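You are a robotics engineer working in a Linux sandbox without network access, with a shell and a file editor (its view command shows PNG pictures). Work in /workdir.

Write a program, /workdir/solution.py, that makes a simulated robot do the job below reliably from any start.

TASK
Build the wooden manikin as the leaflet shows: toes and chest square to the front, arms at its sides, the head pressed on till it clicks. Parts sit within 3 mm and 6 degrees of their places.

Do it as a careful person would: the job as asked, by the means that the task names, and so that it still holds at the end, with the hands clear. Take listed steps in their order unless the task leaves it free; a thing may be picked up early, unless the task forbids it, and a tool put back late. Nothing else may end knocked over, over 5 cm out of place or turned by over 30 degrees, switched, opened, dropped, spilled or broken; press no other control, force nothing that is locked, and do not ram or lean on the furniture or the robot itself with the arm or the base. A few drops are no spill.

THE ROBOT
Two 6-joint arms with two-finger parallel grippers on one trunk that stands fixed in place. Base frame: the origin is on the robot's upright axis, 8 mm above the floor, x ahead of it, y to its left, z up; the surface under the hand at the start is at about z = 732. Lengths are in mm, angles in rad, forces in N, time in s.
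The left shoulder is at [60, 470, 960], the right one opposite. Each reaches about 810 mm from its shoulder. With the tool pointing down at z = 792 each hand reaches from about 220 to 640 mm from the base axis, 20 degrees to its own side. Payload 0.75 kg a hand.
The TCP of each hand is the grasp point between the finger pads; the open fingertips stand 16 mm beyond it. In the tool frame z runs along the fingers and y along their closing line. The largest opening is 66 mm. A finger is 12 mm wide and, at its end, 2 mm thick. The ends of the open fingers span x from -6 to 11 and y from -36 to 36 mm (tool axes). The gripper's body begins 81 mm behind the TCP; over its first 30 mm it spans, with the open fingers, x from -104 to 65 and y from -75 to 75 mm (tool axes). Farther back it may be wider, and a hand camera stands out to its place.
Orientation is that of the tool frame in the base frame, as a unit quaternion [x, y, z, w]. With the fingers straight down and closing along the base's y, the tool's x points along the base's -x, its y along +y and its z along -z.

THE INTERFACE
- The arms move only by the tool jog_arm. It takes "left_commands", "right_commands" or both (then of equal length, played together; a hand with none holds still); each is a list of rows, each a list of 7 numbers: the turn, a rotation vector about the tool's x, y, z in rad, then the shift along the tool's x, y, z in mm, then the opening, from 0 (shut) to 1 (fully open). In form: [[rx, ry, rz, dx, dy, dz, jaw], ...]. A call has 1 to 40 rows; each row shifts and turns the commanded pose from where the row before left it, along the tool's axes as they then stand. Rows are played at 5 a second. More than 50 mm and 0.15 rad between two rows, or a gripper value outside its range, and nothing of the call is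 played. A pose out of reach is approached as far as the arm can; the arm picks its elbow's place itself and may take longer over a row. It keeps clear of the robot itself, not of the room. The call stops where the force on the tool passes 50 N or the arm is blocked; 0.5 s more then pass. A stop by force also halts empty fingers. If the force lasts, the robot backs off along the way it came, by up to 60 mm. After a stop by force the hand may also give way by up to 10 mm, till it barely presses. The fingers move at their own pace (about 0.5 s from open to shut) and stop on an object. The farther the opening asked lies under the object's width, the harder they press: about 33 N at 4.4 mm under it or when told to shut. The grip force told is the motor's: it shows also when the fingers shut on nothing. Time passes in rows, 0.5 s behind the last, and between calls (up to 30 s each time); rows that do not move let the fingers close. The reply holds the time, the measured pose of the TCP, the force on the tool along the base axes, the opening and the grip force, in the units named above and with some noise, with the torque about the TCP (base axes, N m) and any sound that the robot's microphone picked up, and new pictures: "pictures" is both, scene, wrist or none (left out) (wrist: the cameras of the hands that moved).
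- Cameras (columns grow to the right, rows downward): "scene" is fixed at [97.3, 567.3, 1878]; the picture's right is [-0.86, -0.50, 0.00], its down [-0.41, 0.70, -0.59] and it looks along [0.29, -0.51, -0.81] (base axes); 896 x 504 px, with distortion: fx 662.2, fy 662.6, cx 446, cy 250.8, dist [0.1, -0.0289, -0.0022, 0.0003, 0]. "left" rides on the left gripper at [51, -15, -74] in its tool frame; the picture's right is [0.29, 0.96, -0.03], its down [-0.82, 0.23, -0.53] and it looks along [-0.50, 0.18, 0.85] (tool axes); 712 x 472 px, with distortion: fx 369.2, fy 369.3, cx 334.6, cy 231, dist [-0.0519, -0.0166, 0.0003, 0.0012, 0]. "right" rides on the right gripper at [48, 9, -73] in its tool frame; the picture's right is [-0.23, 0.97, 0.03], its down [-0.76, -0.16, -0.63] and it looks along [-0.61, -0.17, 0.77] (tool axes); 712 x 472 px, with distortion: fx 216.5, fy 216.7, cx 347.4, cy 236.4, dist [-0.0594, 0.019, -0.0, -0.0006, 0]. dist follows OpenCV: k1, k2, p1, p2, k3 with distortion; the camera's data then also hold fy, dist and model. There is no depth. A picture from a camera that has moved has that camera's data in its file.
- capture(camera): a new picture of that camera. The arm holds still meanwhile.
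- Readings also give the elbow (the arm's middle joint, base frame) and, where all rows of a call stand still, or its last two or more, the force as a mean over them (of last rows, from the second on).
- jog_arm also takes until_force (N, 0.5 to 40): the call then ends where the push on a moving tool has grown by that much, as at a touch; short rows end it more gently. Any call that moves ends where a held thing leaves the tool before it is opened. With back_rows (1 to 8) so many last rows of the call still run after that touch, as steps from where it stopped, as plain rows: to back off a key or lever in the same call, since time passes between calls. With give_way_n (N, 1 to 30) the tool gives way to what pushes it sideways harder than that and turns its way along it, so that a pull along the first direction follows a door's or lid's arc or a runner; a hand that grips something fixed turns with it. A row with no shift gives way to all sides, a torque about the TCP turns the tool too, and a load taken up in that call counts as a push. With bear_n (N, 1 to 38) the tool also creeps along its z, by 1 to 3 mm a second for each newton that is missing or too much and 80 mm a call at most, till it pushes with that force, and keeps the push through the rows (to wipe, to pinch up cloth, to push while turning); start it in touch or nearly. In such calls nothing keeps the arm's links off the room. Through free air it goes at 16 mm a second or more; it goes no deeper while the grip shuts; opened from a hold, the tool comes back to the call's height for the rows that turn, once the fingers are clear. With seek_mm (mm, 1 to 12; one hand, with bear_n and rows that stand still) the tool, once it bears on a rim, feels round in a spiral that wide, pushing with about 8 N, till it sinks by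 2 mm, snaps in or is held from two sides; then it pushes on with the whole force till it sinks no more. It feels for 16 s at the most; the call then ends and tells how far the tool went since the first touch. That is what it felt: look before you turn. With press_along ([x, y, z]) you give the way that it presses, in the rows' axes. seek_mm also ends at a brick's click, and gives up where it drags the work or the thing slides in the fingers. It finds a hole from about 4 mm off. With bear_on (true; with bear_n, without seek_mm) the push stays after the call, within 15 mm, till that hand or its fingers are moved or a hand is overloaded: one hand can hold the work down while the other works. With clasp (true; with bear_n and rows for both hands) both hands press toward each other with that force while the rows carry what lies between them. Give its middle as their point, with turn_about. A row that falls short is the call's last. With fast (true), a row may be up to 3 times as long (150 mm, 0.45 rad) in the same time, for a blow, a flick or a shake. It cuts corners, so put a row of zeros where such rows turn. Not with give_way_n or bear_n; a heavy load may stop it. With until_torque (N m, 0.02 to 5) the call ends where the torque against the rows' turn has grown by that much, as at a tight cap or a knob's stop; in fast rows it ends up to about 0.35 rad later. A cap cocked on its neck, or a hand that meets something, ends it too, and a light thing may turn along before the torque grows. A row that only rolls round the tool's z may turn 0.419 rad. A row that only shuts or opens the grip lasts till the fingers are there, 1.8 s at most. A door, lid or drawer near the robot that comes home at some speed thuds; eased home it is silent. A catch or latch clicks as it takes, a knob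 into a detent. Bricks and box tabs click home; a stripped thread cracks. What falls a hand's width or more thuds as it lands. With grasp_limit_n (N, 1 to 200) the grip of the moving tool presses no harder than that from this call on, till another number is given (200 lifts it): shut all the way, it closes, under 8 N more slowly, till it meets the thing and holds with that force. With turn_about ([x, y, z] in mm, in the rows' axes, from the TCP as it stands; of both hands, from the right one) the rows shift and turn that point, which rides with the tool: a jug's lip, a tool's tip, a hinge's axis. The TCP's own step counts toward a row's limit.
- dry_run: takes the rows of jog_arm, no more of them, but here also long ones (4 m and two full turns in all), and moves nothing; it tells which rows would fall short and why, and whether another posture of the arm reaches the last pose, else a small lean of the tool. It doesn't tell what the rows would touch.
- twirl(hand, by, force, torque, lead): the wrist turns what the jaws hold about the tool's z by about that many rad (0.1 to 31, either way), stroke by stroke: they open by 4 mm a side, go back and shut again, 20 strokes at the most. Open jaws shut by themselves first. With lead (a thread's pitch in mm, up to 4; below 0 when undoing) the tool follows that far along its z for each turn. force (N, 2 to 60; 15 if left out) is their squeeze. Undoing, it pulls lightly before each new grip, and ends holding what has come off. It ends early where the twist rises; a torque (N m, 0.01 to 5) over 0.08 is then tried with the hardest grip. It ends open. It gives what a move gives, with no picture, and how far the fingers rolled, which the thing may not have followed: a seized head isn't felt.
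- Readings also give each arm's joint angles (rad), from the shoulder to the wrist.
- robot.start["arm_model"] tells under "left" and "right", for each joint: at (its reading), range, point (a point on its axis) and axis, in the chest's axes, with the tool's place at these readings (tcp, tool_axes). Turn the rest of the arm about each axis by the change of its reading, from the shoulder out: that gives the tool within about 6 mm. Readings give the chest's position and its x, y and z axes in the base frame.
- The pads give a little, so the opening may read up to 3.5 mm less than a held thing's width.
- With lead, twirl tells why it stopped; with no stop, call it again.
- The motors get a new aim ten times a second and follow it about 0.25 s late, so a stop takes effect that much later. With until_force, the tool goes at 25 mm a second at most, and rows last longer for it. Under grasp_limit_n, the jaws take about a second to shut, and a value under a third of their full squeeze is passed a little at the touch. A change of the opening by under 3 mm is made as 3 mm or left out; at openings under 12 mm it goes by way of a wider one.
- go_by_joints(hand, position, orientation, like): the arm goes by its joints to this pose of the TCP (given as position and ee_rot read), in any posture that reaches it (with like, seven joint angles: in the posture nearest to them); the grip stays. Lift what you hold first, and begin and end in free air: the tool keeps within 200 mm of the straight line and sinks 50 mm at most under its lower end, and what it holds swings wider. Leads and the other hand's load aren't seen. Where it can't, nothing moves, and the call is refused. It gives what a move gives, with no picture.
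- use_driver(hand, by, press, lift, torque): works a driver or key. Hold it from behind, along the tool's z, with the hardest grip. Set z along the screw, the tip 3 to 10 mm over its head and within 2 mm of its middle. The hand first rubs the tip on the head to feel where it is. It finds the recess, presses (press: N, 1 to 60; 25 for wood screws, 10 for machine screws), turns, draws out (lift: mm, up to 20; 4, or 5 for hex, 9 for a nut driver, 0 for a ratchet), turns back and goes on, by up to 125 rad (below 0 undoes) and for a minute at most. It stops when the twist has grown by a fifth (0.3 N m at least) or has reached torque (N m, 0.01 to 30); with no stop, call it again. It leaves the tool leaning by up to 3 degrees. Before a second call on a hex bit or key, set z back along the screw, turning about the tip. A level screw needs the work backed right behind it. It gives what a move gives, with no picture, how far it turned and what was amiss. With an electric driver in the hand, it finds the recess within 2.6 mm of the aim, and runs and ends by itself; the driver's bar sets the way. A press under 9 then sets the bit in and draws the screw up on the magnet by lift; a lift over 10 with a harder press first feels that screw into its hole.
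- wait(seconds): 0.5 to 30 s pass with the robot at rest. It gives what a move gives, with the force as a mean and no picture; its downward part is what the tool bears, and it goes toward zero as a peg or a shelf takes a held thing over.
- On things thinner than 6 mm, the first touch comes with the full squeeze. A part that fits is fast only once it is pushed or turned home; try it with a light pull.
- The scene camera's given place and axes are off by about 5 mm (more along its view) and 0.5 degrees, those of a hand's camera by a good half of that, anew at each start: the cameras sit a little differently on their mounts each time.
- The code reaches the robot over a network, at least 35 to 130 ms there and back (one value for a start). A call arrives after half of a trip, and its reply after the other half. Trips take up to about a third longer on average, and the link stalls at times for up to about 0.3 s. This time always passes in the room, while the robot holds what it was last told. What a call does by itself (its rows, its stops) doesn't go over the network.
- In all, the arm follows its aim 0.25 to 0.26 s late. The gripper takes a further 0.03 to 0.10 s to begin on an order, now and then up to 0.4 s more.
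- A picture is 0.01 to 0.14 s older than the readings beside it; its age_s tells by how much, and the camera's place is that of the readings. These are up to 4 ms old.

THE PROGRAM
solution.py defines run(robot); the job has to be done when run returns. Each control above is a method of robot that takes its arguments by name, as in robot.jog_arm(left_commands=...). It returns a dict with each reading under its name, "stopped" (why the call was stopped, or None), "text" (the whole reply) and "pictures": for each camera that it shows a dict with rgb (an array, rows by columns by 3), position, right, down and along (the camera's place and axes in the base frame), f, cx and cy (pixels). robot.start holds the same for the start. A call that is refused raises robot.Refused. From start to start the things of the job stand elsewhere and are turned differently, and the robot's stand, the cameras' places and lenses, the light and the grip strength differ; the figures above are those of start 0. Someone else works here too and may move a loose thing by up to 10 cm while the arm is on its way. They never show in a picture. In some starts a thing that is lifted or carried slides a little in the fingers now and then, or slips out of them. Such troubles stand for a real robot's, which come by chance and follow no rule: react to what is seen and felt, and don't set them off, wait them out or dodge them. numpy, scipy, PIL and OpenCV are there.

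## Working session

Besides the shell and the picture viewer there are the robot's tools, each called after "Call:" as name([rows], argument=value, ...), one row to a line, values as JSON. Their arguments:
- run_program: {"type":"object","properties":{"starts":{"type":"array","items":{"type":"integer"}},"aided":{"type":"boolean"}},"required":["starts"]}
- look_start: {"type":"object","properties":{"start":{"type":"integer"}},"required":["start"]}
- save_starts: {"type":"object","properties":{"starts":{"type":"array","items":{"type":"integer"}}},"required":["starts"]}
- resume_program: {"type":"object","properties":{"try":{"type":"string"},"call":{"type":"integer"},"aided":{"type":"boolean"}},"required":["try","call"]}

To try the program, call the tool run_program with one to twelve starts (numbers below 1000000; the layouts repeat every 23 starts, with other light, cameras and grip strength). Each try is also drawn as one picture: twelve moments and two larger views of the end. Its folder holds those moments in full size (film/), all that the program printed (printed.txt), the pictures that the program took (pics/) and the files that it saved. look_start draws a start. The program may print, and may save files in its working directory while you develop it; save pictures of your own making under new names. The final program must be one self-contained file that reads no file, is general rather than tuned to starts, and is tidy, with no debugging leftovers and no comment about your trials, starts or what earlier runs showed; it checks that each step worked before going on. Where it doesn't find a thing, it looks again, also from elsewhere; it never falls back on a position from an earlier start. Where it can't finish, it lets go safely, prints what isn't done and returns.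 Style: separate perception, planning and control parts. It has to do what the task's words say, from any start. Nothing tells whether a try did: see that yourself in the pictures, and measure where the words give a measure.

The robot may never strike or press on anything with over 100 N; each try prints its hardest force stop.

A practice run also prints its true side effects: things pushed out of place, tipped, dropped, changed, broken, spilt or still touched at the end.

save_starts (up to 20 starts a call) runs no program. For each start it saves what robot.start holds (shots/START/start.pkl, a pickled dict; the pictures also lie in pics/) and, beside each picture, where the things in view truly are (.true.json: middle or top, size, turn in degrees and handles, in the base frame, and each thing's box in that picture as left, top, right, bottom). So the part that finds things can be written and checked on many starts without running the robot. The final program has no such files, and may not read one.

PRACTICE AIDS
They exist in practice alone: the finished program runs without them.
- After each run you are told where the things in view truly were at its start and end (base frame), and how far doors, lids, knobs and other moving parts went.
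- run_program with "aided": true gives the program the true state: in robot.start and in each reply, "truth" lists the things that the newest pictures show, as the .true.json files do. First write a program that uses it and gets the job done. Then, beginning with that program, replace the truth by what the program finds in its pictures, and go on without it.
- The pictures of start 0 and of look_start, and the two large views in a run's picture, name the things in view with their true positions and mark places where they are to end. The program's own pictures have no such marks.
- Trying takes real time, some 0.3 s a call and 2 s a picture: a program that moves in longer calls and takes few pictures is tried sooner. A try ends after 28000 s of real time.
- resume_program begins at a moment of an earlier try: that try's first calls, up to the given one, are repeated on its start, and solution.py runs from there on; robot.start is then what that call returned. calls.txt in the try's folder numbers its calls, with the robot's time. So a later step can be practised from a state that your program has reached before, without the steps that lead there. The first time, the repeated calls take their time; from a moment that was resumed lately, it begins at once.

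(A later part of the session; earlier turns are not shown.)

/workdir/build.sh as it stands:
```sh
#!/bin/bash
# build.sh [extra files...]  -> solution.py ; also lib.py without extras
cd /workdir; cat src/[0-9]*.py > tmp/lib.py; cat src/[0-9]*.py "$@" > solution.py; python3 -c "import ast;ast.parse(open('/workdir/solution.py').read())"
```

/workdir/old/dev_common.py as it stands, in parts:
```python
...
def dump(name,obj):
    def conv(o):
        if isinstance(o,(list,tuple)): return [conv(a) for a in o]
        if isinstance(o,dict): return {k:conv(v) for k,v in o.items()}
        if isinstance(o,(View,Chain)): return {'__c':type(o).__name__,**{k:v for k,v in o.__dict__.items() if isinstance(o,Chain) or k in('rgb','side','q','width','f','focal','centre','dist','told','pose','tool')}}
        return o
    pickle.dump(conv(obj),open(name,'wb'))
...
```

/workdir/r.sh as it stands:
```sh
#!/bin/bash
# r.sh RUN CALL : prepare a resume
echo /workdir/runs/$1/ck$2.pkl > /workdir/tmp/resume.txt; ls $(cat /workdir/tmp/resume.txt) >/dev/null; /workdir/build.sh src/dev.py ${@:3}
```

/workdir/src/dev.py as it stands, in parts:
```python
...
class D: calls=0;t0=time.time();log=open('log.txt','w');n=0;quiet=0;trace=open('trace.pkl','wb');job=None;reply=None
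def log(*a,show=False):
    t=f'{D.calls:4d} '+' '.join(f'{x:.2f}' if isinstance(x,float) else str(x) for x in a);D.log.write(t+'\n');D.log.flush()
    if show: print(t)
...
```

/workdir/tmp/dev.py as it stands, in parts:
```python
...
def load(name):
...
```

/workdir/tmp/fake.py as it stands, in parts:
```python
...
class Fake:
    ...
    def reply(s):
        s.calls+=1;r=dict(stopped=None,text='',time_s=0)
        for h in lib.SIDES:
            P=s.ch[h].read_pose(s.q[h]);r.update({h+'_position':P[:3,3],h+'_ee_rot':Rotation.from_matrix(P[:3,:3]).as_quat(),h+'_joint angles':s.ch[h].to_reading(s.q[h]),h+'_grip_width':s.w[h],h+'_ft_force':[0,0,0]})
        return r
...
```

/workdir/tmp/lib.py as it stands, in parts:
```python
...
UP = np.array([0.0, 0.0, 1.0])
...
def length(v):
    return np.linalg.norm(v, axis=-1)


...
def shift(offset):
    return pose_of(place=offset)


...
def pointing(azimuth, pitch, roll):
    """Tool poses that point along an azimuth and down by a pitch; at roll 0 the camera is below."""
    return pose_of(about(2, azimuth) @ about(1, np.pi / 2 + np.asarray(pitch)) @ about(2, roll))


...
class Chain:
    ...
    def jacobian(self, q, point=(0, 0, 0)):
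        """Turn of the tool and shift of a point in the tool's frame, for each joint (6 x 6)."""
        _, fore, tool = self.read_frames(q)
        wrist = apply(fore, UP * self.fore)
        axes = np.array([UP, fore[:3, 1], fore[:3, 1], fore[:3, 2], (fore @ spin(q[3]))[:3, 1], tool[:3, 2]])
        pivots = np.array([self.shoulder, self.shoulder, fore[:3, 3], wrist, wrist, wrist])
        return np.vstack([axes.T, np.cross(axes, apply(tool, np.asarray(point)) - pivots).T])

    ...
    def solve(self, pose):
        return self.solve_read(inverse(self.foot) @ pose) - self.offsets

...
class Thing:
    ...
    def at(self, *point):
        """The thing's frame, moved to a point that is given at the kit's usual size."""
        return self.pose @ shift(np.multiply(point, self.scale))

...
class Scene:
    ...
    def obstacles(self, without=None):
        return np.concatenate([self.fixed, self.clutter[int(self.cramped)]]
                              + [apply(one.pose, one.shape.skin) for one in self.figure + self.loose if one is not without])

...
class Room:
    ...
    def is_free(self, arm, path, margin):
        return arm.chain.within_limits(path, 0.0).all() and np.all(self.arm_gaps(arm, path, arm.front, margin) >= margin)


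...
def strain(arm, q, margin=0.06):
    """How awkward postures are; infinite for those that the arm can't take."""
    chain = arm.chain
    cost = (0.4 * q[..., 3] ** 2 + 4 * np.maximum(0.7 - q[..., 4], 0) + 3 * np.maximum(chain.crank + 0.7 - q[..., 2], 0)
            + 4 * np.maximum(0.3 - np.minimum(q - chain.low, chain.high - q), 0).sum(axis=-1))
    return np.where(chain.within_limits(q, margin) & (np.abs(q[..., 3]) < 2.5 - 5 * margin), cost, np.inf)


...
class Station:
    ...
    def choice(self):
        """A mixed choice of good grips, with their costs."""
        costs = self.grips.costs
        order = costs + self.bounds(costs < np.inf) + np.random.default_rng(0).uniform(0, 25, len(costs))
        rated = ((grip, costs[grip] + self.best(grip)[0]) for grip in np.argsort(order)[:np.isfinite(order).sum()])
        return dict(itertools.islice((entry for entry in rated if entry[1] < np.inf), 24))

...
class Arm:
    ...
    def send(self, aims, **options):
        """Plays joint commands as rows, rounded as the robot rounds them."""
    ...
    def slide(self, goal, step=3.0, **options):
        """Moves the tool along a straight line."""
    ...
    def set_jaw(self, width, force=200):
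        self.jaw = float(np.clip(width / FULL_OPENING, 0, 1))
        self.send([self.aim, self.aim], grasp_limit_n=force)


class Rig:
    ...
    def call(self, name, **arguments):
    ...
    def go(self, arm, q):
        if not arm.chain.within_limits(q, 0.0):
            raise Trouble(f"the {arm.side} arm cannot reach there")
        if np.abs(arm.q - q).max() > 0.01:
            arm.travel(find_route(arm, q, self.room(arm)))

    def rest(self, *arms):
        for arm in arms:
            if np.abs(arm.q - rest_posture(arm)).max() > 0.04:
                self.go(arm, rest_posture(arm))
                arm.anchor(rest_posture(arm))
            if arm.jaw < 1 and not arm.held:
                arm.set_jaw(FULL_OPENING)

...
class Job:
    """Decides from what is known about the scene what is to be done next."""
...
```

```bash
cd /workdir && cat src/40_planning.py src/32_fitting.py src/e13.py tmp/lg.sh tmp/ed.py tmp/dev.py
```

```text
# ======================================================================================
# Planning: free space and views
# ======================================================================================

class Room:
    """What an arm has to keep clear of: points on things, the surface below and the trunk."""
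    PLENTY, TRUNK_FRONT = 30.0, 120.0

    def __init__(self, points, floor):
        self.points, self.floor, self.tree = points, floor, cKDTree(points, balanced_tree=False)

    def beside(self, arm, q, width):
        """The same room with another arm in it."""
        return Room(np.concatenate([self.points, arm_points(arm, q, width)]), self.floor)

    def gaps(self, solids, poses, least=-np.inf):
        """The smallest gap of solids at each of some poses; the search ends once one is under least."""
        poses = poses.reshape(-1, 4, 4)
        gaps = np.full(len(poses), self.PLENTY)
        for solid in solids:
            if solid not in LINK:
                corners = apply(poses, solid.corners)
                gaps = np.minimum(gaps, np.minimum(corners[..., 2] - self.floor(corners), corners[..., 0] - self.TRUNK_FRONT).min(axis=1))
            if np.any(gaps < least):
                break
            middles = cKDTree(apply(poses, solid.middle[None])[:, 0])
            pairs = middles.sparse_distance_matrix(self.tree, solid.radius + max(gaps.max(), 0), output_type="ndarray")
            for index in np.unique(pairs["i"]):
                near = self.points[pairs["j"][pairs["i"] == index]]
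                gaps[index] = min(gaps[index], solid.distance((near - poses[index, :3, 3]) @ poses[index, :3, :3]).min())
        return gaps

    def arm_gaps(self, arm, path, front, least=-np.inf):
        """The gaps of an arm, with the given solids in front of its hand, along a joint path."""
        upper, fore, tool = arm.chain.frames(path)
        gaps = self.gaps(front + hand_back(arm.mount), tool, least)
        if np.any(gaps < least):
            return gaps
        return np.minimum.reduce([gaps, self.gaps(LINK, upper, least), self.gaps(LINK, fore, least)])

    def is_free(self, arm, path, margin):
        return arm.chain.within_limits(path, 0.0).all() and np.all(self.arm_gaps(arm, path, arm.front, margin) >= margin)


def arm_points(arm, q, width):
    upper, fore, tool = arm.chain.frames(q)
    hand = fingers(round(min(width + PLAY, FULL_OPENING))) + hand_back(arm.mount)
    return np.concatenate([apply(pose, coarse_skin(solid)) for pose, solids in ((upper, LINK), (fore, LINK), (tool, hand)) for solid in solids])


def joint_path(waypoints):
    """Joint values about 30 mm apart, straight in joint space from one waypoint to the next."""
    return np.concatenate([np.linspace(a, b, 2 + int(np.abs(b - a) @ [700, 700, 500, 200, 250, 110] / 30))[1:]
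                           for a, b in itertools.pairwise(waypoints)])


def find_route(arm, goal, room):
    """A joint path from where the arm is to the goal, going over or round what is in the way."""
    ends = np.array([arm.q, goal])
    tight, places = room.arm_gaps(arm, ends, arm.front) - 2, arm.chain.pose(ends)[:, :3, 3]
    chance = np.random.default_rng(0)
    for attempt in range(150):
        lift = 0.1 * (attempt % 7)
        vias = ends + lift * np.array([0, -1, 0.4 * (attempt // 7 % 3), 0, 0, 0])
        vias += chance.normal(0, 0.5 * lift, vias.shape) * (attempt >= 21)
        vias[:, 4] = np.maximum(vias[:, 4], ends[:, 4].clip(max=0.25))
        path = joint_path([arm.q, *vias[:2 * (lift > 0)], goal])
        away = length(arm.chain.pose(path)[:, None, :3, 3] - places)
        if room.is_free(arm, path, (tight + 0.2 * np.maximum(away - 40, 0)).min(axis=1).clip(max=25 - 0.1 * attempt)):
            return path
    raise NoWay(f"the {arm.side} arm finds no free way")


def rest_posture(arm):
    return arm.chain.solve_read(shift(arm.chain.shoulder) @ spin(-0.25 * np.sign(arm.chain.shoulder[1]))
                                @ shift([250, 0, 120]) @ pointing(0, 1.4, 0))


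def strain(arm, q, margin=0.06):
    """How awkward postures are; infinite for those that the arm can't take."""
    chain = arm.chain
    cost = (0.4 * q[..., 3] ** 2 + 4 * np.maximum(0.7 - q[..., 4], 0) + 3 * np.maximum(chain.crank + 0.7 - q[..., 2], 0)
            + 4 * np.maximum(0.3 - np.minimum(q - chain.low, chain.high - q), 0).sum(axis=-1))
    return np.where(chain.within_limits(q, margin) & (np.abs(q[..., 3]) < 2.5 - 5 * margin), cost, np.inf)


def shortest_tour(start, postures):
    tour, left = [start], list(postures)
    while left:
        tour.append(left.pop(int(np.argmin(np.abs(left - tour[-1]) @ [2, 2, 2, 1, 1, 1]))))
    return tour[1:]


def survey_postures(arm, targets, pitches, distances, room, chance):
    """One posture for each target that looks at it within the given ranges, all as unlike as can be."""
    chosen, count = [], 400
    for target in targets:
        azimuth = np.arctan2(*(target - arm.chain.shoulder)[1::-1]) + chance.uniform(-1.5, 1.5, count)
        poses = (shift(target) @ pointing(azimuth, chance.uniform(*pitches, count), chance.uniform(-3, 3, count))
                 @ shift(np.outer(chance.uniform(*distances, count), [0.2, 0, -1])))
        q = arm.chain.solve(poses[(poses[:, 0, 3] > 180) & (np.abs(poses[:, 1, 3]) < 480)])
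        q = q[strain(arm, q) < 3]
        if chosen:
            q = q[np.argsort(-length((q[:, None] - chosen) * [3, 2, 2, 1, 2, 0.5]).min(axis=1))]
        chosen += itertools.islice((one for one in q if room.is_free(arm, one, 29)), 1)
    return shortest_tour(arm.q, chosen)


def view_postures(arm, probes, covers, earlier, room):
    """Postures, best first, that show some points from near by, and not as the earlier eyes saw them."""
    target = probes.mean(axis=0)
    azimuth, pitch, roll, distance = combinations_of(full_turn(24), np.arange(0.0, 1.5, 0.2), full_turn(6), [55, 85, 125, 180, 280])
    poses = shift(target) @ pointing(azimuth, pitch, roll) @ shift(np.outer(distance, [0.3, 0, -1]))
    q, eyes = arm.chain.solve(poses), (poses @ arm.mount)[:, :3, 3]
    rays = unit(eyes - target)
    merit = np.mean([~hidden(probe, eyes, covers) for probe in probes], axis=0) ** 2 * (rays[:, 2] > -0.1)
    merit *= (0.15 + np.min([length(np.cross(rays, unit(eye - target))) for eye in earlier] + [length(rays[:, :2])], axis=0))
    merit /= length(eyes - target) * (1 + 0.1 * strain(arm, q) + 0.03 * np.nansum(np.abs(q - arm.q), axis=1))
    return (q[index] for index in np.argsort(-merit) if merit[index] > 0 and room.is_free(arm, q[index], 22))


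# ======================================================================================
# Perception: fitting shapes to pictures
# ======================================================================================

def sample(image, pixels, smooth=cv2.INTER_LINEAR):
    return cv2.remap(image, pixels.astype(np.float32), None, smooth, borderMode=cv2.BORDER_REPLICATE)


def hidden(eye, points, bodies):
    """Which points an eye can't see for the bodies, given as pose, solids and a margin."""
    covered = np.zeros(len(points), bool)
    for pose, solids, margin in bodies:
        back = inverse(pose)
        local_eye, local_points = apply(back, eye), apply(back, points)
        for solid in solids:
            covered |= solid.hides(local_eye, local_points, margin)
    return covered


def find_edges(view, points, outward, reach):
    """Looks across an outline for edges that run along it.

    Gives for each point the offsets and strengths of the four best edges, and a pixel's size.
    """
    pixels = view.project(points)
    across = (view.project(points + 0.1 * outward) - pixels) * 10
    along = unit(view.project(points + 0.1 * np.cross(outward, unit(points - view.eye))) - pixels)
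    count = int(np.clip(2 * reach * np.median(length(across)), 6, 40))
    offsets = np.linspace(-reach, reach, 2 * count + 1)
    lines = pixels[:, None] + offsets[:, None] * across[:, None]
    (left, top), (right, bottom) = np.maximum(lines.min(axis=(0, 1)) - 6, 0).astype(int), lines.max(axis=(0, 1)).astype(int) + 7
    image = cv2.GaussianBlur(view.rgb[top:bottom, left:right].astype(np.float32), (5, 5), 0.7)
    lines -= [left, top]
    span = np.maximum(0.8, 0.7 * length(across) * reach / count)[:, None, None]

    def contrast(direction):
        ahead, behind = (sample(image, lines + way * span * direction[:, None], cv2.INTER_CUBIC) for way in (1, -1))
        grey = (ahead - behind).mean(axis=2)
        return np.hypot(grey, 1.5 * length(ahead - behind - grey[..., None])) / (40 + ahead.mean(axis=(1, 2)))[:, None]

    rise = contrast(along[:, ::-1] * [1, -1])
    before, here, after = rise[:, :-2], rise[:, 1:-1], rise[:, 2:]
    clean = np.maximum(here - contrast(along)[:, 1:-1], 0) * ((here > before) & (here >= after))
    places = offsets[1:-1] + reach / count * (after - before) / np.maximum(2 * (2 * here - before - after), 1e-9) * (clean > 0)
    best = np.argsort(-clean, axis=1)[:, :4]
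    strength = np.take_along_axis(clean, best, axis=1)
    return np.take_along_axis(places, best, axis=1), strength ** 2 / (strength ** 2 + 0.04 ** 2), 1 / length(across)


def doubt(tilt=0.0, turn=0.0, aside=0.0, height=0.0, size=0.0):
    """How far a thing may be off in each of its seven unknowns."""
    return np.array([tilt, tilt, turn, aside, aside, height, size])


def outline_evidence(things, views, others, reach, shifts):
    """The edges near the things' outlines, and how each unknown would move these outlines.

    After the things' own unknowns come the shifts: a small one for each view, and one of the
    other arm against the arm that took the first view.
    """
    rows, own = [], 7 * len(things)
    for v, view in enumerate(views):
        foreign = view.side != views[0].side
        for t, thing in enumerate(things):
            points, outward = thing.shape.outline(apply(inverse(thing.pose), view.eye))
            points, outward = apply(thing.pose, points), outward @ thing.pose[:3, :3].T
            shifted = points + shifts[v] + shifts[-1] * foreign
            keep = view.shows(view.project(shifted), 5)
            cover = [(one.pose, one.shape.solids, 0.0) for one in (*things, *others) if one is not thing]
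            keep[keep] = ~hidden(view.eye, (points + 1.5 * unit(view.eye - points))[keep], view.hands + cover)
            if keep.sum() >= 5:
                levers, outward = points[keep] - thing.middle, outward[keep]
                effect = np.zeros((len(levers), own + shifts.size))
                effect[:, 7 * t:7 * t + 7] = np.c_[np.cross(levers, outward), outward, np.sum(levers * outward, axis=1)]
                effect[:, own + 3 * v:own + 3 * v + 3], effect[:, -3:] = outward, outward * foreign
                rows.append((np.full(len(levers), t), effect, *find_edges(view, shifted[keep], outward, reach)))
    return [np.concatenate(column) for column in zip(*rows)]


def fit(doubts, views, others=(), reaches=(5.0, 2.0), play=0.35):
    """Moves things, given with their doubts, till their outlines lie on edges in the views.

    Notes each one's support. The other things only count as covering them. Each view but the
    first may be off its place by about the play.
    """
    things, own = list(doubts), 7 * len(doubts)
    spread = np.r_[np.ravel(list(doubts.values())), np.repeat([0.3] + [play] * (len(views) - 1) + [0.8], 3)]
    total, chance = np.zeros(len(spread)), np.random.default_rng(0)
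    for reach in reaches:
        for thing in things:
            thing.support, thing.in_sight = 0.0, 0
        evidence = outline_evidence(things, views, [one for one in others if one not in doubts], reach, total[own:].reshape(-1, 3))
        if not evidence:
            return
        owner, effect, offsets, strength, pixel = evidence
        effect, sharp = effect * spread, np.hypot(0.5 * pixel, 0.3)
        guesses = chance.normal(size=(1 if reach < 3 else 16, len(spread)))
        guesses[0] = 0
        for blur in np.linspace(0.3 * reach, 0, 8).tolist() + [0, 0]:
            width = np.hypot(sharp, blur)
            match = strength * np.exp(-0.5 * ((offsets - (guesses @ effect.T)[..., None]) / width[:, None]) ** 2)
            share = 0.3 * match / ((0.1 + match.sum(axis=2)) * width ** 2)[..., None]
            guesses = np.array([np.linalg.solve((effect.T * one.sum(axis=1)) @ effect + np.eye(len(spread)),
                                                (one * offsets).sum(axis=1) @ effect - total) for one in share])
        best = np.argmax(0.3 * np.log(0.1 + match.sum(axis=2)).sum(axis=1) - 0.5 * length(guesses + total) ** 2)
        total += guesses[best]
        for t, thing in enumerate(things):
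            thing.adjust((guesses[best] * spread)[7 * t:7 * t + 7])
            thing.in_sight = np.sum(owner == t)
            thing.support = match[best, owner == t].max(axis=1).sum() / max(thing.in_sight, 20)


def fit_from(poses, thing, spread, views, others):
    """Fits a thing from each of several poses and keeps the result that is borne out best."""
    twins = [replace(thing, pose=pose) for pose in poses]
    for twin in twins:
        fit({twin: spread}, views, [one for one in others if one is not thing])
    best = max(twins, key=lambda twin: twin.support * twin.in_sight / (twin.in_sight + 10))
    thing.pose, thing.support, thing.in_sight = best.pose, best.support, best.in_sight


def is_gone(thing, views, others):
    """Whether the views show clearly that a thing is not where it was."""
    twin = replace(thing)
    fit_from([thing.pose], twin, doubt(0.01, 0.03, 1.0, 0.5), views, [one for one in others if one is not thing])
    return twin.in_sight > 40 and twin.support < 0.3


def _run(robot):
    job=Job(robot);rig=job.rig;l,r=rig.arms
    np.set_printoptions(precision=1)
    q0=l.q.copy();q1=q0+[-.5,.3,-.5,.8,-.3,1.5]
    def fast(q,n=10):
        Arm.ROW_SHIFT,Arm.ROW_TURN=140,.42
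        u=np.linspace(0,1,n+1)[1:];u=u*u*(3-2*u);l.follow(l.q+np.outer(u,q-l.q),fast=True)
        Arm.ROW_SHIFT,Arm.ROW_TURN=46,.14
    def probe(t):
        e=[]
        for s in(1,-1):
            l.follow(np.linspace(l.q,q1+s*.04,3)[1:].tolist()+np.linspace(q1+s*.04,q1,7)[1:].tolist()+0*q1);e.append((l.q-q1)*1e3)
        print(t,'mid',np.mean(e,0),'half',(e[0]-e[1])/2)
    fast(q1);probe('after explore')
    for k in range(2):
        t=D.reply['time_s'];l.anchor(q1);print('anchor',D.reply['time_s']-t,(l.q-q1)*1e3);probe('anchored')
    for k in range(3):
        fast(q0);fast(q1);probe('fast')
    for q in(q0,q1):
        t=D.reply['time_s'];l.anchor(q);print('anchor far',D.reply['time_s']-t,(l.q-q)*1e3)
    probe('anchored')
    for k in range(2):
        l.travel(np.linspace(l.q,q0,12));l.travel(np.linspace(l.q,q1,12));probe('slow')
#!/bin/bash
# brief log
grep -v "^ *[0-9]*   fit \|CHECKPOINT" /workdir/runs/$1/log.txt | sed "s/Step(name=//; s/side=//; s/np.float64//g; s/  */ /g" | cut -c1-150 | tail -n +${2:-1}
import glob
def sub(f,a,b,n=1):
    f=glob.glob(f'/workdir/src/{f}*')[0] if f[0]!='/' else f
    s=open(f).read();assert a in s,(f,a);open(f,'w').write(s.replace(a,b,n))
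def between(f,a,b,new):
    f=glob.glob(f'/workdir/src/{f}*')[0] if f[0]!='/' else f
    s=open(f).read();i=s.index(a);j=s.index(b,i) if b else len(s);open(f,'w').write(s[:i]+new+s[j:])
import os;os.environ["OPENBLAS_NUM_THREADS"]="1"
import sys,pickle,time,glob,os; sys.path.insert(0,'/workdir/tmp')
from lib import *
import lib
from plot import plot,mont
np.set_printoptions(precision=2,suppress=True,linewidth=170)
def load(name):
    def conv(o):
        if isinstance(o,list): return [conv(a) for a in o]
        if isinstance(o,dict):
            if '__c' in o:
                v=object.__new__(getattr(lib,o['__c']));v.__dict__.update({k:conv(a) for k,a in o.items()})
                if o['__c']=='Chain' and 'foot' not in o: v.foot=np.eye(4)
                if o['__c']=='View': v.other_hand=[(P,fingers(round(w))+PALM,1.5) for P,w in o.get('oh',[])]
                return v
            return {k:conv(v) for k,v in o.items()}
        return o
    return conv(pickle.load(open(name,'rb')))
def ortho(view,origin,ex,ey,xr,yr,k=4,grid=10,gain=None):
    """picture of the plane through origin spanned by ex (right), ey (up)"""
    X,Y=np.meshgrid(np.arange(xr[0],xr[1],1/k),np.arange(yr[1],yr[0],-1/k))
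    px=view.project(origin+X[...,None]*ex+Y[...,None]*ey).astype(np.float32)
    im=cv2.remap(view.rgb[...,::-1].copy(),px[...,0],px[...,1],cv2.INTER_CUBIC)
    if gain: im=(255*(im/255.)**gain).astype(np.uint8)
    if grid:
        o=im.copy()
        for x in np.arange(np.ceil(xr[0]/grid),xr[1]/grid)*grid:
            cv2.line(o,(int((x-xr[0])*k),0),(int((x-xr[0])*k),9999),(255,255,0) if x else (0,0,255))
            if x%(2*grid)==0: cv2.putText(im,f'{x:g}',(int((x-xr[0])*k)+1,10),0,.33,(255,0,0))
        for y in np.arange(np.ceil(yr[0]/grid),yr[1]/grid)*grid:
            cv2.line(o,(0,int((yr[1]-y)*k)),(9999,int((yr[1]-y)*k)),(255,255,0) if y else (0,0,255))
            if y%(2*grid)==0: cv2.putText(im,f'{y:g}',(1,int((yr[1]-y)*k)-1),0,.33,(255,0,0))
        im=cv2.addWeighted(im,.75,o,.25,0)
    return im
def facing(v,c,half=(35,35),k=4,grid=10,up=UP,gain=None):
    a=unit(c-v.eye);ex=unit(np.cross(a,up));return ortho(v,c,ex,np.cross(ex,a),(-half[0],half[0]),(-half[1],half[1]),k,grid,gain)
def label(im,t): cv2.putText(im,str(t),(2,im.shape[0]-4),0,.4,(0,0,255));return im

def overlay(v,ths,c=None,half=(35,35),k=5,up=UP,gain=None,hide=True):
    c=ths[0].middle if c is None else c
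    a=unit(c-v.eye);ex=unit(np.cross(a,up));ey=np.cross(ex,a)
    im=ortho(v,c,ex,ey,(-half[0],half[0]),(-half[1],half[1]),k,0,gain)
    for t in ths:
        p,o=t.shape.outline(apply(inverse(t.pose),v.eye));p=apply(t.pose,p)
        h=hidden(v.eye,p+.7*unit(v.eye-p),v.hands+[(u.pose,u.shape.solids,0) for u in ths if u is not t]) if hide else np.zeros(len(p),bool)
        r=p-v.eye;p=v.eye+r*((c-v.eye)@a/(r@a))[:,None]-c
        for x,y,hh in zip((p@ex+half[0])*k,(half[1]-p@ey)*k,h):
            if not hh and 0<=y<im.shape[0]-1 and 0<=x<im.shape[1]-1: im[int(y):int(y)+2,int(x):int(x)+2]=(255,0,0)
    return im
SURVEYS={0:'020_start0',2:'022_start2',13:'022_start13',14:'022_start14',15:'022_start15',16:'022_start16',20:'022_start20',133:'021_start133',137:'021_start137'}
def survey(s): return load(f'/workdir/runs/{SURVEYS[s]}/survey.pkl')
def true_things(s,b):
    from truth import things
    TT=things(s%23);T=[t for t in TT if 'board' in t['name']][0];B=b.pose@inverse(shift(np.array(T['centre'])-UP*T['size'][2]/2)@spin(T['yaw']*DEG))
    return [(t['name'].replace('manikin ','').split()[0],apply(B,np.array(t['centre'])),t['yaw'],t['tilt']) for t in TT if 'centre' in t and 'yaw' in t]
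def boxc(t): c=t.shape.corners;return apply(t.pose,(c.min(0)+c.max(0))/2)
cv2.setNumThreads(1)

def _vs(s,d):
    s.__dict__.update(d)
    if 'png' in d: s.rgb=cv2.imdecode(d['png'],1);s.other_hand=[(p,[Solid(c) for c in so],m) for p,so,m in d['oh']]
View.__setstate__=_vs
def pk(run,name): return pickle.load(open(f'/workdir/runs/{run}/{name}'+('' if name.endswith('.pkl') else '.pkl'),'rb'))
def getfit(run,n):
    d,before,ids,others,reaches=pk(run,f'fit{n}');return d,before,[pk(run,i) for i in ids],others,reaches
def grid(rows,name='/workdir/tmp/m1.png'):
    rows=[np.hstack(r) for r in rows];w=max(r.shape[1] for r in rows);cv2.imwrite(name,np.vstack([np.pad(r,((0,0),(0,w-r.shape[1]),(0,0))) for r in rows]))
def trace(run):
    f=open(f'/workdir/runs/{run}/trace.pkl','rb');T=[]
    try:
        while 1: T.append(pickle.load(f))
    except EOFError: return T
```

```bash
cd /workdir && cat tmp/truth.py; python3 -c "
import json,glob
f=sorted(glob.glob('shots/8/**/*scene*.true.json',recursive=True))[0];d=json.load(open(f));print(type(d), list(d)[:5] if isinstance(d,dict) else len(d))
T=d['things'] if isinstance(d,dict) else d
for t in T:
    if 'arm' in t['name'] or 'head' in t['name']: print(t)
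"; tmp/lg.sh 031_start8 | sed -n '/^ *60[0-9] /,/^ *8[3-9][0-9] /p' | head -60; sed -n 820,830p runs/031_start8/calls.txt | cut -c1-200
```

```text
import json,pickle,numpy as np
def things(s):
    seen={}
    for c in ['scene','left','right']:
        for t in json.load(open(f'/workdir/shots/{s}/pics/000_{c}.true.json'))['things']:
            key=(t['name'],str(t.get('centre',t.get('top'))))
            seen[key]=t
    return list(seen.values())
<class 'dict'> ['time_s', 'things']
{'name': 'manikin arm', 'centre': [463.0, 173.0, 821.0], 'size': [29.0, 15.0, 117.0], 'yaw': -89.0, 'tilt': 3, 'foot_top_z': [761.0, 880.0], 'box': [247, 300, 272, 410]}
{'name': 'manikin arm', 'centre': [447.0, -227.0, 821.0], 'size': [29.0, 15.0, 117.0], 'yaw': -89.0, 'tilt': 3, 'foot_top_z': [761.0, 880.0], 'box': [368, 227, 380, 297]}
{'name': 'manikin head', 'centre': [429.0, -177.0, 764.0], 'size': [26.0, 26.0, 44.0], 'yaw': 120.0, 'tilt': 76, 'foot_top_z': [746.0, 782.0], 'box': [369, 297, 387, 320]}
 604 PLACED chest 0 h-0.8 a0.4 turn-1.3 tilt0.8 1358s
 607 GRASP arm left cost 2.3 w12.4 at [458. 177. 874.] dir [-0.01 0.4 -0.92] -> 'arm', 1)
 622 closed 11.20 err [-0.59 0.19 0.97]
 637 measured h28.4 a1.6 turn1.1 tilt0.6 rise 16.70
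 640 aimed h19.9 a0.5 turn0.2 tilt0.1
 645 lowered True h4.4 a0.6 turn0.4 tilt0.2 [ 3.2 -7.2 0.8]
 652 aimed h3.8 a0.3 turn0.0 tilt0.5
 653 lowered True h0.2 a1.0 turn-0.5 tilt0.0 [-3.2 5.7 -1. ]
 665 TROUBLE the arm is not seen where it should be fetch deliver locate_on_seat require_seen
 719 TROUBLE the plinth is not seen take_stock find_plinth
 773 FOUND head0.61 arm0.62
 773 GRASP arm right cost 1.2 w12.4 at [ 444. -222. 874.] dir [-0.02 0.41 -0.91] -> 'arm', -1)
 787 closed 11.00 err [-1.06 0.32 -0.57]
 802 measured h30.0 a1.7 turn-0.3 tilt0.4 rise 16.70
 806 aimed h18.5 a0.6 turn-0.1 tilt0.2
 811 lowered True h3.6 a0.6 turn0.0 tilt0.1 [0.2 0.1 2.1]
 814 aimed h3.6 a0.6 turn0.0 tilt0.1
 815 lowered True h-0.0 a0.2 turn-0.0 tilt0.3 [1.5 0.1 3.1]
 827 PLACED arm -1 h0.5 a1.1 turn0.3 tilt3.6 1800s
 864 PLACED shin -1 h0.7 a0.3 turn-0.5 tilt0.1 1869s
820 1448.0 s jog_arm
821 1449.1 s wait
822 1449.3 s capture
823 1456.0 s jog_arm
824 1457.2 s wait
825 1457.3 s capture
826 1461.8 s jog_arm
827 1462.6 s go_by_joints
828 1466.0 s jog_arm
829 1466.9 s go_by_joints
830 1468.2 s jog_arm
```

```bash
cd /workdir && cat src/20_shapes.py | sed -n 95,170p; grep -n "class Scene" -A62 src/34_finding.py
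```

```text
        rays = unit(points - eye)
        across = np.cross(along, rays)
        keep, across = length(across) > 0.3, unit(across)
        probes = np.concatenate([rim[:, 0] + 0.5 * unit(rim[:, 2] + rim[:, 3]) + 4 * rays[:len(rim)], marks[:, 0] + 0.3 * UP])
        for solid in self.solids:
            keep &= ~solid.hides(eye, probes, 0.0)
        return points[keep], across[keep]


def thinned(points, spacing):
    return points[np.unique(np.floor(points / spacing) @ [1, 1e4, 1e8], return_index=True)[1]]


@functools.lru_cache(maxsize=256)
def coarse_skin(solid):
    return solid.skin(4.0 if solid.radius < 65 else 12.0)


def block(x, y, z):
    return Solid(np.array(list(itertools.product(x, y, z)), float))


def turned(profile, x=0.0, y=0.0, oval=1.0, sides=24):
    """The convex pieces of a lathe-turned body, from its radii at rising heights."""
    heights, radii = np.array(list(profile.items()), float).T
    rings = np.stack([x + oval * np.outer(radii, np.cos(full_turn(sides))),
                      y + np.outer(radii, np.sin(full_turn(sides))), np.outer(heights, np.ones(sides))], axis=-1)
    waists = 1 + np.flatnonzero(np.diff(np.diff(radii) / np.diff(heights)) > 1e-6)
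    return [Solid(rings[low:high + 1].reshape(-1, 3)) for low, high in itertools.pairwise([0, *waists, len(rings)])]


def loop(corners, count):
    """Marks along a closed line, so many to each of its sides."""
    corners = np.array(corners, float)
    sides = np.roll(corners, -1, axis=0) - corners
    return np.concatenate([np.stack([corners + (k + 0.5) / count * sides, unit(sides)], axis=1) for k in range(count)])


FULL_OPENING = 66.0
FINGER_SECTIONS = [((-1.5, 9.5), (0, 2), 15.5), ((-16, 18), (1, 19), -20), ((-23, 28), (1.3, 24), -34),
                   ((-28, 29), (2, 26), -48), ((-22, 22), (2, 25), -73)]
PALM = [block((-27, 24), (-76, 76), (-100, -72)), block((-115, -30), (-25, 25), (-142, -90)),
        block((-38, 20), (-34, 34), (-140, -85)), block((-38, 38), (-38, 38), (-232, -136))]
LINK = [block((-45, 45), (-45, 45), (z, z + 120)) for z in (-50, 70, 190)]


@functools.lru_cache(maxsize=None)
def fingers(width):
    return [Solid(np.array([(x, side * (width / 2 + y), z) for xs, ys, z in FINGER_SECTIONS for x in xs for y in ys]))
            for side in (1, -1)]


def between_fingers(points):
    """Which points, given in the tool's frame, closing fingers would meet."""
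    spans, _, heights = (np.array(column[::-1]) for column in zip(*FINGER_SECTIONS))
    low, high = (np.interp(points[:, 2], heights, edge) for edge in spans.T)
    return (points[:, 0] > low) & (points[:, 0] < high) & (points[:, 2] < heights[-1])


@functools.lru_cache(maxsize=None)
def camera_housing(x, y, z):
    return block((20, x + 16), (y - 14, y + 14), (z - 24, z + 6))


def hand_back(mount):
    """The hand without its fingers, in the tool's frame."""
    return PALM + [camera_housing(*mount[:3, 3].round())]


287:class Scene:
288-    """What is known to be where."""
289-
290-    def __init__(self, board, plinth, leaflet):
291-        self.board, self.plinth, self.loose, self.built = board, plinth, [], {}
292-        self.clutter, self.cramped = np.zeros((2, 0, 3)), False
293-        rim = loop([(x * BOARD[0], y * BOARD[1], BOARD[2]) for x, y in ((1, 1), (-1, 1), (-1, -1), (1, -1))], 125)[:, 0]
294-        pins = KIT["board"][1:] + [solid for places, low, high in ((PEGS, 10, 21), (POSTS, POST_SEAT, POST_TOP))
295-                                   for place in places for solid in pin(low, high, *place)]
296-        fittings = np.concatenate([rim] + [solid.skin(3.0) for solid in pins])
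297-        self.fixed = np.concatenate([leaflet, apply(board.pose, fittings * board.scale)])
298-
299-    @property
300-    def figure(self):
301-        return [self.plinth, *self.built.values()]
302-
303-    @property
304-    def things(self):
305-        return [self.board, *self.figure, *self.loose]
306-
307-    def floor(self, points):
308-        return self.board.pose[2, 3] + over_board(self.board, points, 2) * BOARD[2] * self.board.scale
309-
310-    def obstacles(self, without=None):
311-        return np.concatenate([self.fixed, self.clutter[int(self.cramped)]]
312-                              + [apply(one.pose, one.shape.skin) for one in self.figure + self.loose if one is not without])
313-
314-    def build(self, step, part):
315-        self.built[step], self.loose = part, [one for one in self.loose if one is not part]
316-
317-    def shift_figure(self, pose):
318-        move = pose @ inverse(self.plinth.pose)
319-        for thing in self.figure:
320-            thing.pose = move @ thing.pose
321-
322-
```

```bash
cd /workdir && cat > src/xt.py <<'EOF'

def truth(tag,names=('arm','chest','head','hip','plinth')):
    r=D.job.rig.call('capture',camera='scene');T=r.get('truth');T=T['things'] if isinstance(T,dict) and 'things' in T else T
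    try:
        if isinstance(T,dict): T=sum([v['things'] if isinstance(v,dict) else v for v in T.values()],[])
        log('TRUTH',tag,D.reply and D.reply['time_s'],*[f"{t['name'].replace('manikin ','')[:5]} {t['yaw']:.0f}/{t['tilt']} {' '.join(f'{x:.0f}' for x in t['centre'])} |" for t in T if any(n in t['name'] for n in names) and 'yaw' in t],show=True)
    except Exception as e: print('truth?',repr(e),str(T)[:600])
EOF
cat > src/x1.py <<'EOF'

def _run(robot):
    job=Job(robot);rig=job.rig;scene=job.scene
    rig.call('wait',seconds=0.5)
    for w in (0,5,10,30,30,30):
        if w: rig.call('wait',seconds=w)
        truth(w,('arm','chest'))
    rig.rest(*rig.arms)
    data=[]
    for arm in rig.arms:
        room=rig.room(arm);ch=np.random.default_rng(1);n=0
        for _ in range(20000):
            p=scene.board.at(*ch.uniform(-1,1,2)*[220,110],10)[:3,3]
            az=np.arctan2(*(p-arm.chain.shoulder)[1::-1])+ch.choice([-.7,.7])
            tool=shift(p)@pointing(az,0.9,ch.uniform(-3,3))@shift([-4,0,-16])
            q=arm.chain.solve(shift(UP*45)@tool)
            if strain(arm,q)<2 and room.is_free(arm,q,29) and cKDTree(scene.obstacles()[:,:2]).query(p[:2])[0]>35:
                rig.go(arm,q);arm.set_jaw(0);arm.slide(shift(UP*6)@tool)
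                for d in (4,2,0,-2,-4,-7,-10,-13,-16,-20,-24,-28,-32):
                    try: arm.slide(shift(UP*d)@tool) if d>=0 else arm.send([arm.chain.solve(shift(UP*d)@tool)]*2)
                    except Trouble as e: print(e);break
                    r=rig.call('wait',seconds=1)
                    data.append((arm.side,n,d,arm.q,arm.aim,arm.force,np.array(r[arm.side+'_wrist_torque']),arm.chain.jacobian(arm.q)))
                    if length(arm.force)>36: break
                if n==0 and arm.side=='left': print(r['text'])
                arm.send([arm.q]);arm.slide(shift(UP*45)@tool);n+=1
                if n==2: break
        rig.rest(arm)
    pickle.dump(data,open('stiff.pkl','wb'))
    truth('end',('arm','chest'))
EOF
./r.sh 031_start8 827 src/xt.py src/x1.py
```

```text
(no output)
```

Call:
resume_program(try="031_start8", call=827, aided=true)

```text
start 8: the program ran to its end; ended at 1763 s after 123 calls; force stops 0; side effects: none; picture: runs/032_start8/film.png
truly, at the start (base frame, mm): manikin plinth middle [321.0, -92.0, 827.0], turned 113.0 degrees; manikin shin middle [459.0, 12.0, 781.0], turned 140.0 degrees; manikin thigh middle [424.0, 117.0, 782.0], turned 155.0 degrees; manikin shin middle [491.0, -83.0, 781.0], turned 93.0 degrees; manikin thigh middle [475.0, -279.0, 782.0], turned -125.0 degrees; hip block middle [350.0, 120.0, 807.0], turned 7.0 degrees; waist ball middle [272.0, 57.0, 761.0], turned -59.0 degrees; chest block middle [398.0, 201.0, 777.0], turned 83.0 degrees; manikin arm middle [463.0, 173.0, 821.0], turned -89.0 degrees; manikin arm middle [447.0, -227.0, 821.0], turned -89.0 degrees; manikin head middle [429.0, -177.0, 764.0], turned 120.0 degrees; manikin board middle [374.0, -41.0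, 812.0], turned -89.0 degrees; folded teal t-shirt middle [596.0, 392.0, 793.0]
truly, at the end (base frame, mm): manikin plinth middle [323.0, -93.0, 827.0], turned 113.0 degrees; manikin shin middle [329.0, -77.0, 799.0], turned 114.0 degrees; manikin thigh middle [328.0, -104.0, 857.0], turned 23.0 degrees; manikin shin middle [339.0, -99.0, 799.0], turned 112.0 degrees; manikin thigh middle [318.0, -81.0, 857.0], turned -105.0 degrees; hip block middle [323.0, -93.0, 940.0], turned -67.0 degrees; waist ball middle [323.0, -92.0, 926.0], turned -96.0 degrees; chest block middle [323.0, -93.0, 958.0], turned -68.0 degrees; manikin arm middle [310.0, -62.0, 918.0], turned 111.0 degrees; manikin arm middle [336.0, -123.0, 918.0], turned -65.0 degrees; manikin head middle [428.0, -179.0, 764.0], turned 165.0 degrees; teal t-shirt middle [496.0, -486.0, 779.0], its own corners (two of the hem, then the upper outer ends) [[436.0, -484.0, 748.0], [490.0, -483.0, 748.0], [524.0, -589.0, 748.0], [452.0, -405.0, 748.0]], the middle of its top edge [580.0, -501.0, 750.0], 19% lying open; shirt basket middle [493.0, -497.0, 771.0], turned -94.0 degrees; folded teal t-shirt middle [596.0, 392.0, 793.0]; folded teal t-shirt middle [598.0, 386.0, 773.0]; folded teal t-shirt middle [601.0, 394.0, 753.0]
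 829 TRUTH 0 1463.80 chest -67/0 321 -92 958 | arm 112/4 308 -61 918 | arm -65/4 334 -123 918 |
 831 TRUTH 5 1469.60 chest -67/0 321 -92 958 | arm 112/4 308 -61 918 | arm -65/4 334 -123 918 |
 833 TRUTH 10 1480.40 chest -67/0 321 -92 958 | arm 112/4 308 -61 918 | arm -65/4 334 -123 918 |
 835 TRUTH 30 1511.20 chest -67/0 321 -92 958 | arm 112/4 308 -61 918 | arm -65/4 334 -123 918 |
 837 TRUTH 30 1542.00 chest -67/0 321 -92 958 | arm 112/4 308 -61 918 | arm -65/4 334 -123 918 |
 839 TRUTH 30 1572.80 chest -67/0 321 -92 958 | arm 112/4 308 -61 918 | arm -65/4 334 -123 918 |
time_s: 1610.4
left_position: [343.8, 36.8, 769.6]
left_ee_rot: [-0.131, 0.933, -0.152, 0.298]
left_ft_force: [-15.3, 18.0, 28.7]
left_mean force: [-15.39, 19.58, 28.52]
left_wrist_torque: [0.18, 0.23, -0.01]
left_grip_width: 0.0
left_gripper_force: 25.9
left_joint angles: [1.173, 0.679, 0.0, 1.775, -1.229, 0.52, 2.505]
left_elbow: [151.0, 253.9, 1156.0]
right_position: [303.7, -407.7, 1078.9]
right_ee_rot: [-0.124, 0.989, 0.011, 0.084]
right_ft_force: [1.8, 0.0, 1.3]
right_mean force: [1.84, 0.06, 0.4]
right_wrist_torque: [0.03, -0.04, 0.03]
right_grip_width: 65.5
right_gripper_force: 0.0
right_joint angles: [0.25, -0.464, 0.0, 1.965, 0.0, 1.473, 0.0]
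right_elbow: [-19.0, -489.9, 1255.1]
chest position: [-0.6, 0.2, 960.2]
chest axes: [[1.0, 0.0, 0.0007], [0.0, 1.0, -0.0004], [-0.0007, 0.0004, 1.0]]
 950 TRUTH end 1762.40 chest -68/0 323 -93 958 | arm 111/4 310 -62 918 | arm -65/4 336 -123 918 |
 950 END 1916s
```

```bash
cd /workdir; cat > tmp/s1.py <<'EOF'
from dev import *
D=pickle.load(open('/workdir/runs/032_start8/stiff.pkl','rb'))
E=np.array([d[4]-d[3] for d in D]);T=np.array([-d[7].T@np.r_[d[6]*1000,d[5]]/1000 for d in D])
for j in range(6):
    k=np.linalg.lstsq(np.c_[T[:,j],np.ones(len(T))],E[:,j]*1e3,rcond=None)[0];print(j,k,np.std(E[:,j]*1e3-k[0]*T[:,j]-k[1]).round(2),np.ptp(T[:,j]).round(2))
np.set_printoptions(precision=1)
for d,e,t in list(zip(D,E,T))[:26:1]: print(d[0][0],d[1],d[2],e*1e3,t,d[5])
EOF
python3 tmp/s1.py; grep -A3 "^ *8[2-9][0-9] " runs/031_start8/log.txt | sed "s/  */ /g" | cut -c1-700 | head -14
```

```text
0 [3.46 0.77] 1.96 1.96
1 [-1.03 30.92] 35.94 11.35
2 [ 4.28 -3.05] 6.36 4.83
3 [-46.78  30.87] 46.17 1.08
4 [10.46  9.33] 6.27 3.77
5 [252.3  -31.63] 54.72 0.2
l 0 4 [  2.4  -3.8 -11.3   2.    2.1   1.3] [-0.4  0.1 -1.2  0.1 -0.4 -0.1] [-1.6  4.2  1.7]
l 0 2 [ 2.7 -3.9  0.8 -2.1 -3.8 -0.4] [-0.   2.4  1.7 -0.4 -0.1 -0. ] [ 0.8 -1.3  4.2]
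l 0 0 [  1.5   1.2 -13.3   6.   -3.3  -5.7] [ 0.   1.4 -1.   0.2 -0.8  0. ] [-3.7  5.1  5.3]
l 0 -2 [-0.   9.5  0.3 10.3 -1.8 -7.1] [-0.3  4.2  1.7 -0.3 -0.4  0.1] [-0.6  2.1  8.9]
l 0 -4 [  0.6  13.3   0.7  16.4  -5.  -15. ] [ 0.2  5.7  0.6 -0.1 -1.1  0. ] [-5.2  7.5 14.5]
l 0 -7 [  2.6  19.5  -0.6  17.  -11.4 -17.2] [ 0.3  7.2 -0.  -0.  -1.7 -0. ] [-8.  11.3 19.2]
l 0 -10 [  3.2  25.8  -1.9  19.7 -14.5 -19.3] [ 0.5  8.5 -0.9  0.1 -2.2 -0.1] [-11.4  15.7  24. ]
l 0 -13 [  4.6  31.9  -3.3  21.  -19.3 -16.3] [ 1.1  9.7 -1.7  0.3 -2.6 -0.1] [-15.4  19.6  28.5]
l 1 4 [-4.7 -7.8  3.   2.5  4.1 -2.4] [-0.2  0.7  0.2 -0.1 -0.1 -0. ] [0.2 0.6 1.7]
l 1 2 [ -3.1  -4.6   1.2  11.6   3.8 -12.4] [ 0.   0.8  0.5 -0.1  0.  -0. ] [ 0.3 -0.2  1.7]
l 1 0 [ -1.8  -4.   -7.5  21.6   1.6 -17.2] [-0.5  0.4 -0.8  0.2 -0.4  0. ] [-1.1  3.2  2.5]
l 1 -2 [ 1.   4.6  0.2 -9.9  2.7 10.7] [-0.1  2.8  2.1 -0.5 -0.3 -0. ] [ 1.4 -1.2  5.3]
l 1 -4 [ 1.8  9.  -0.5 -5.7 -0.3  8.4] [ 0.3  4.1  1.8 -0.3 -0.5  0.1] [-1.2  1.   9.5]
l 1 -7 [ 3.2 16.3 -2.   1.7 -4.2  4.8] [ 0.5  5.5  0.9 -0.2 -0.9  0. ] [-4.8  5.  14.9]
l 1 -10 [ 5.1 22.5 -4.2  3.2 -9.5  5.5] [ 0.9  7.2 -0.3  0.1 -1.4  0. ] [-9.7 10.3 21.6]
l 1 -13 [  5.6  30.1  -6.7   5.2 -11.2   6.2] [ 1.1  8.5 -1.6  0.3 -2.   0. ] [-13.7  15.3  27.2]
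l 1 -16 [  7.2  36.7  -9.6   3.  -16.   11.1] [ 1.3 10.3 -2.8  0.6 -2.6  0.1] [-18.1  20.8  34.1]
r 0 4 [  2.3  -3.7 -17.5  -5.7   5.8   5.3] [ 0.9 -0.5 -1.9 -0.1 -1.5  0. ] [-2.9 -8.7  1.8]
r 0 2 [  2.3  -1.8 -19.5  -7.    6.4   7.7] [ 0.9  0.1 -1.7 -0.1 -1.6  0. ] [-3.2 -9.4  3.1]
r 0 0 [  1.5  -1.4 -15.7  -1.   -5.   -0.5] [ 0.6  1.2 -1.4 -0.1 -1.9 -0. ] [ -4.6 -10.5   5.5]
r 0 -2 [-0.4  3.8  7.2 -3.6 -5.9  7.8] [ 0.3  4.5  0.7  0.4 -1.2  0. ] [-4.2 -9.   9.8]
r 0 -4 [-0.4  7.4  7.  -5.5 -8.7 10.6] [ 0.5  5.5  0.7  0.4 -1.6  0. ] [ -5.3 -11.7  12.3]
r 0 -7 [ -0.9  11.7   8.1  -6.9 -13.8  14.9] [ 0.1  7.1  0.8  0.4 -2.2  0. ] [ -7.9 -15.3  16.2]
r 0 -10 [ -1.7  16.5   8.2  -6.5 -18.8  17.7] [ 0.1  7.9  1.3  0.5 -2.3  0. ] [ -8.  -15.4  17.7]
r 0 -13 [ -2.   22.1   6.7  -6.9 -22.   21. ] [-0.2  8.9  0.8  0.5 -3.1  0.1] [-11.  -20.4  20.9]
r 0 -16 [ -2.7  26.6   6.7  -5.6 -26.7  19.2] [-0.7 10.   1.6  0.6 -2.8  0.1] [-10.9 -18.1  22.3]
 827 fit 80 locate_on_seat rll plinth s0.78 n452 r[ 0. 0. -0.2] d[-0.1 0.3 -0.2]
 827 fit 81 locate_on_seat rll arm s0.62 n410 r[3. 1.8 0.1] d[-0.5 0.6 -0. ] chest s0.62 n367 r[ 0.9 -0.2 0.3] d[0.6 0. 0.1]
 827 PLACED arm -1 h0.5 a1.1 turn0.3 tilt3.6 1800s
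 827 CHECKPOINT 1462.60 1800s cpu 82s
 864 fit 82 inspect lllllrrrrr plinth s0.71 n1938 r[0.1 0.1 0.3] d[ 0.3 -0.1 0.1] shin s0.63 n840 r[-0.6 -0. -0.1] d[ 0.7 -0.3 0.2] shin s0.63 n863 r[-1.2 0.5 1.2] d[ 0.2 -0.4 0.2] thigh s0.65 n598 r[-0.3 0.3 1.6] d[ 0.6 0.5 -0.3] thigh s0.67 n509 r[-2.6 0.2 -1.8] d[ 0.5 -0.9 -0.2] hip s0.62 n685 r[-0.2 0. 1.7] d[-0.3 0.5 -1.1] waist s0.71 n177 r[ 0. 0.2 -0.6] d[-0.1 0.1 -0.9] chest s0.54 n709 r[-0. 0.2 0.3] d[-0.1 -0.2 -0.8] arm s0.59 n892 r[-0.2 0.5 -2.7] d[ 1.4 -0.8 0.5] arm s0.61 n998 r[ 0.3 -0.1 0.9] d[ 0.2 -0.1 -0.8]
 864 PLACED shin -1 h0.7 a0.3 turn-0.5 tilt0.1 1869s
 864 PLACED shin 1 h0.7 a0.4 turn1.4 tilt0.6 1869s
 864 PLACED thigh -1 h-0.2 a0.5 turn0.0 tilt0.1 1869s
 864 PLACED thigh 1 h-0.4 a0.7 turn0.0 tilt0.3 1869s
 864 PLACED hip 0 h-0.2 a0.5 turn0.3 tilt0.1 1869s
 864 PLACED waist 0 h-1.0 a0.5 turn0.0 tilt1.0 1869s
 864 PLACED chest 0 h-0.6 a0.4 turn0.2 tilt0.5 1869s
 864 PLACED arm 1 h0.4 a0.7 turn-3.4 tilt4.0 1869s
 864 GRASP arm left cost 1.3 w12.4 at [306. -65. 971.] dir [ 0.19 -0.53 -0.83] -> Step(name='arm', side=1)
```

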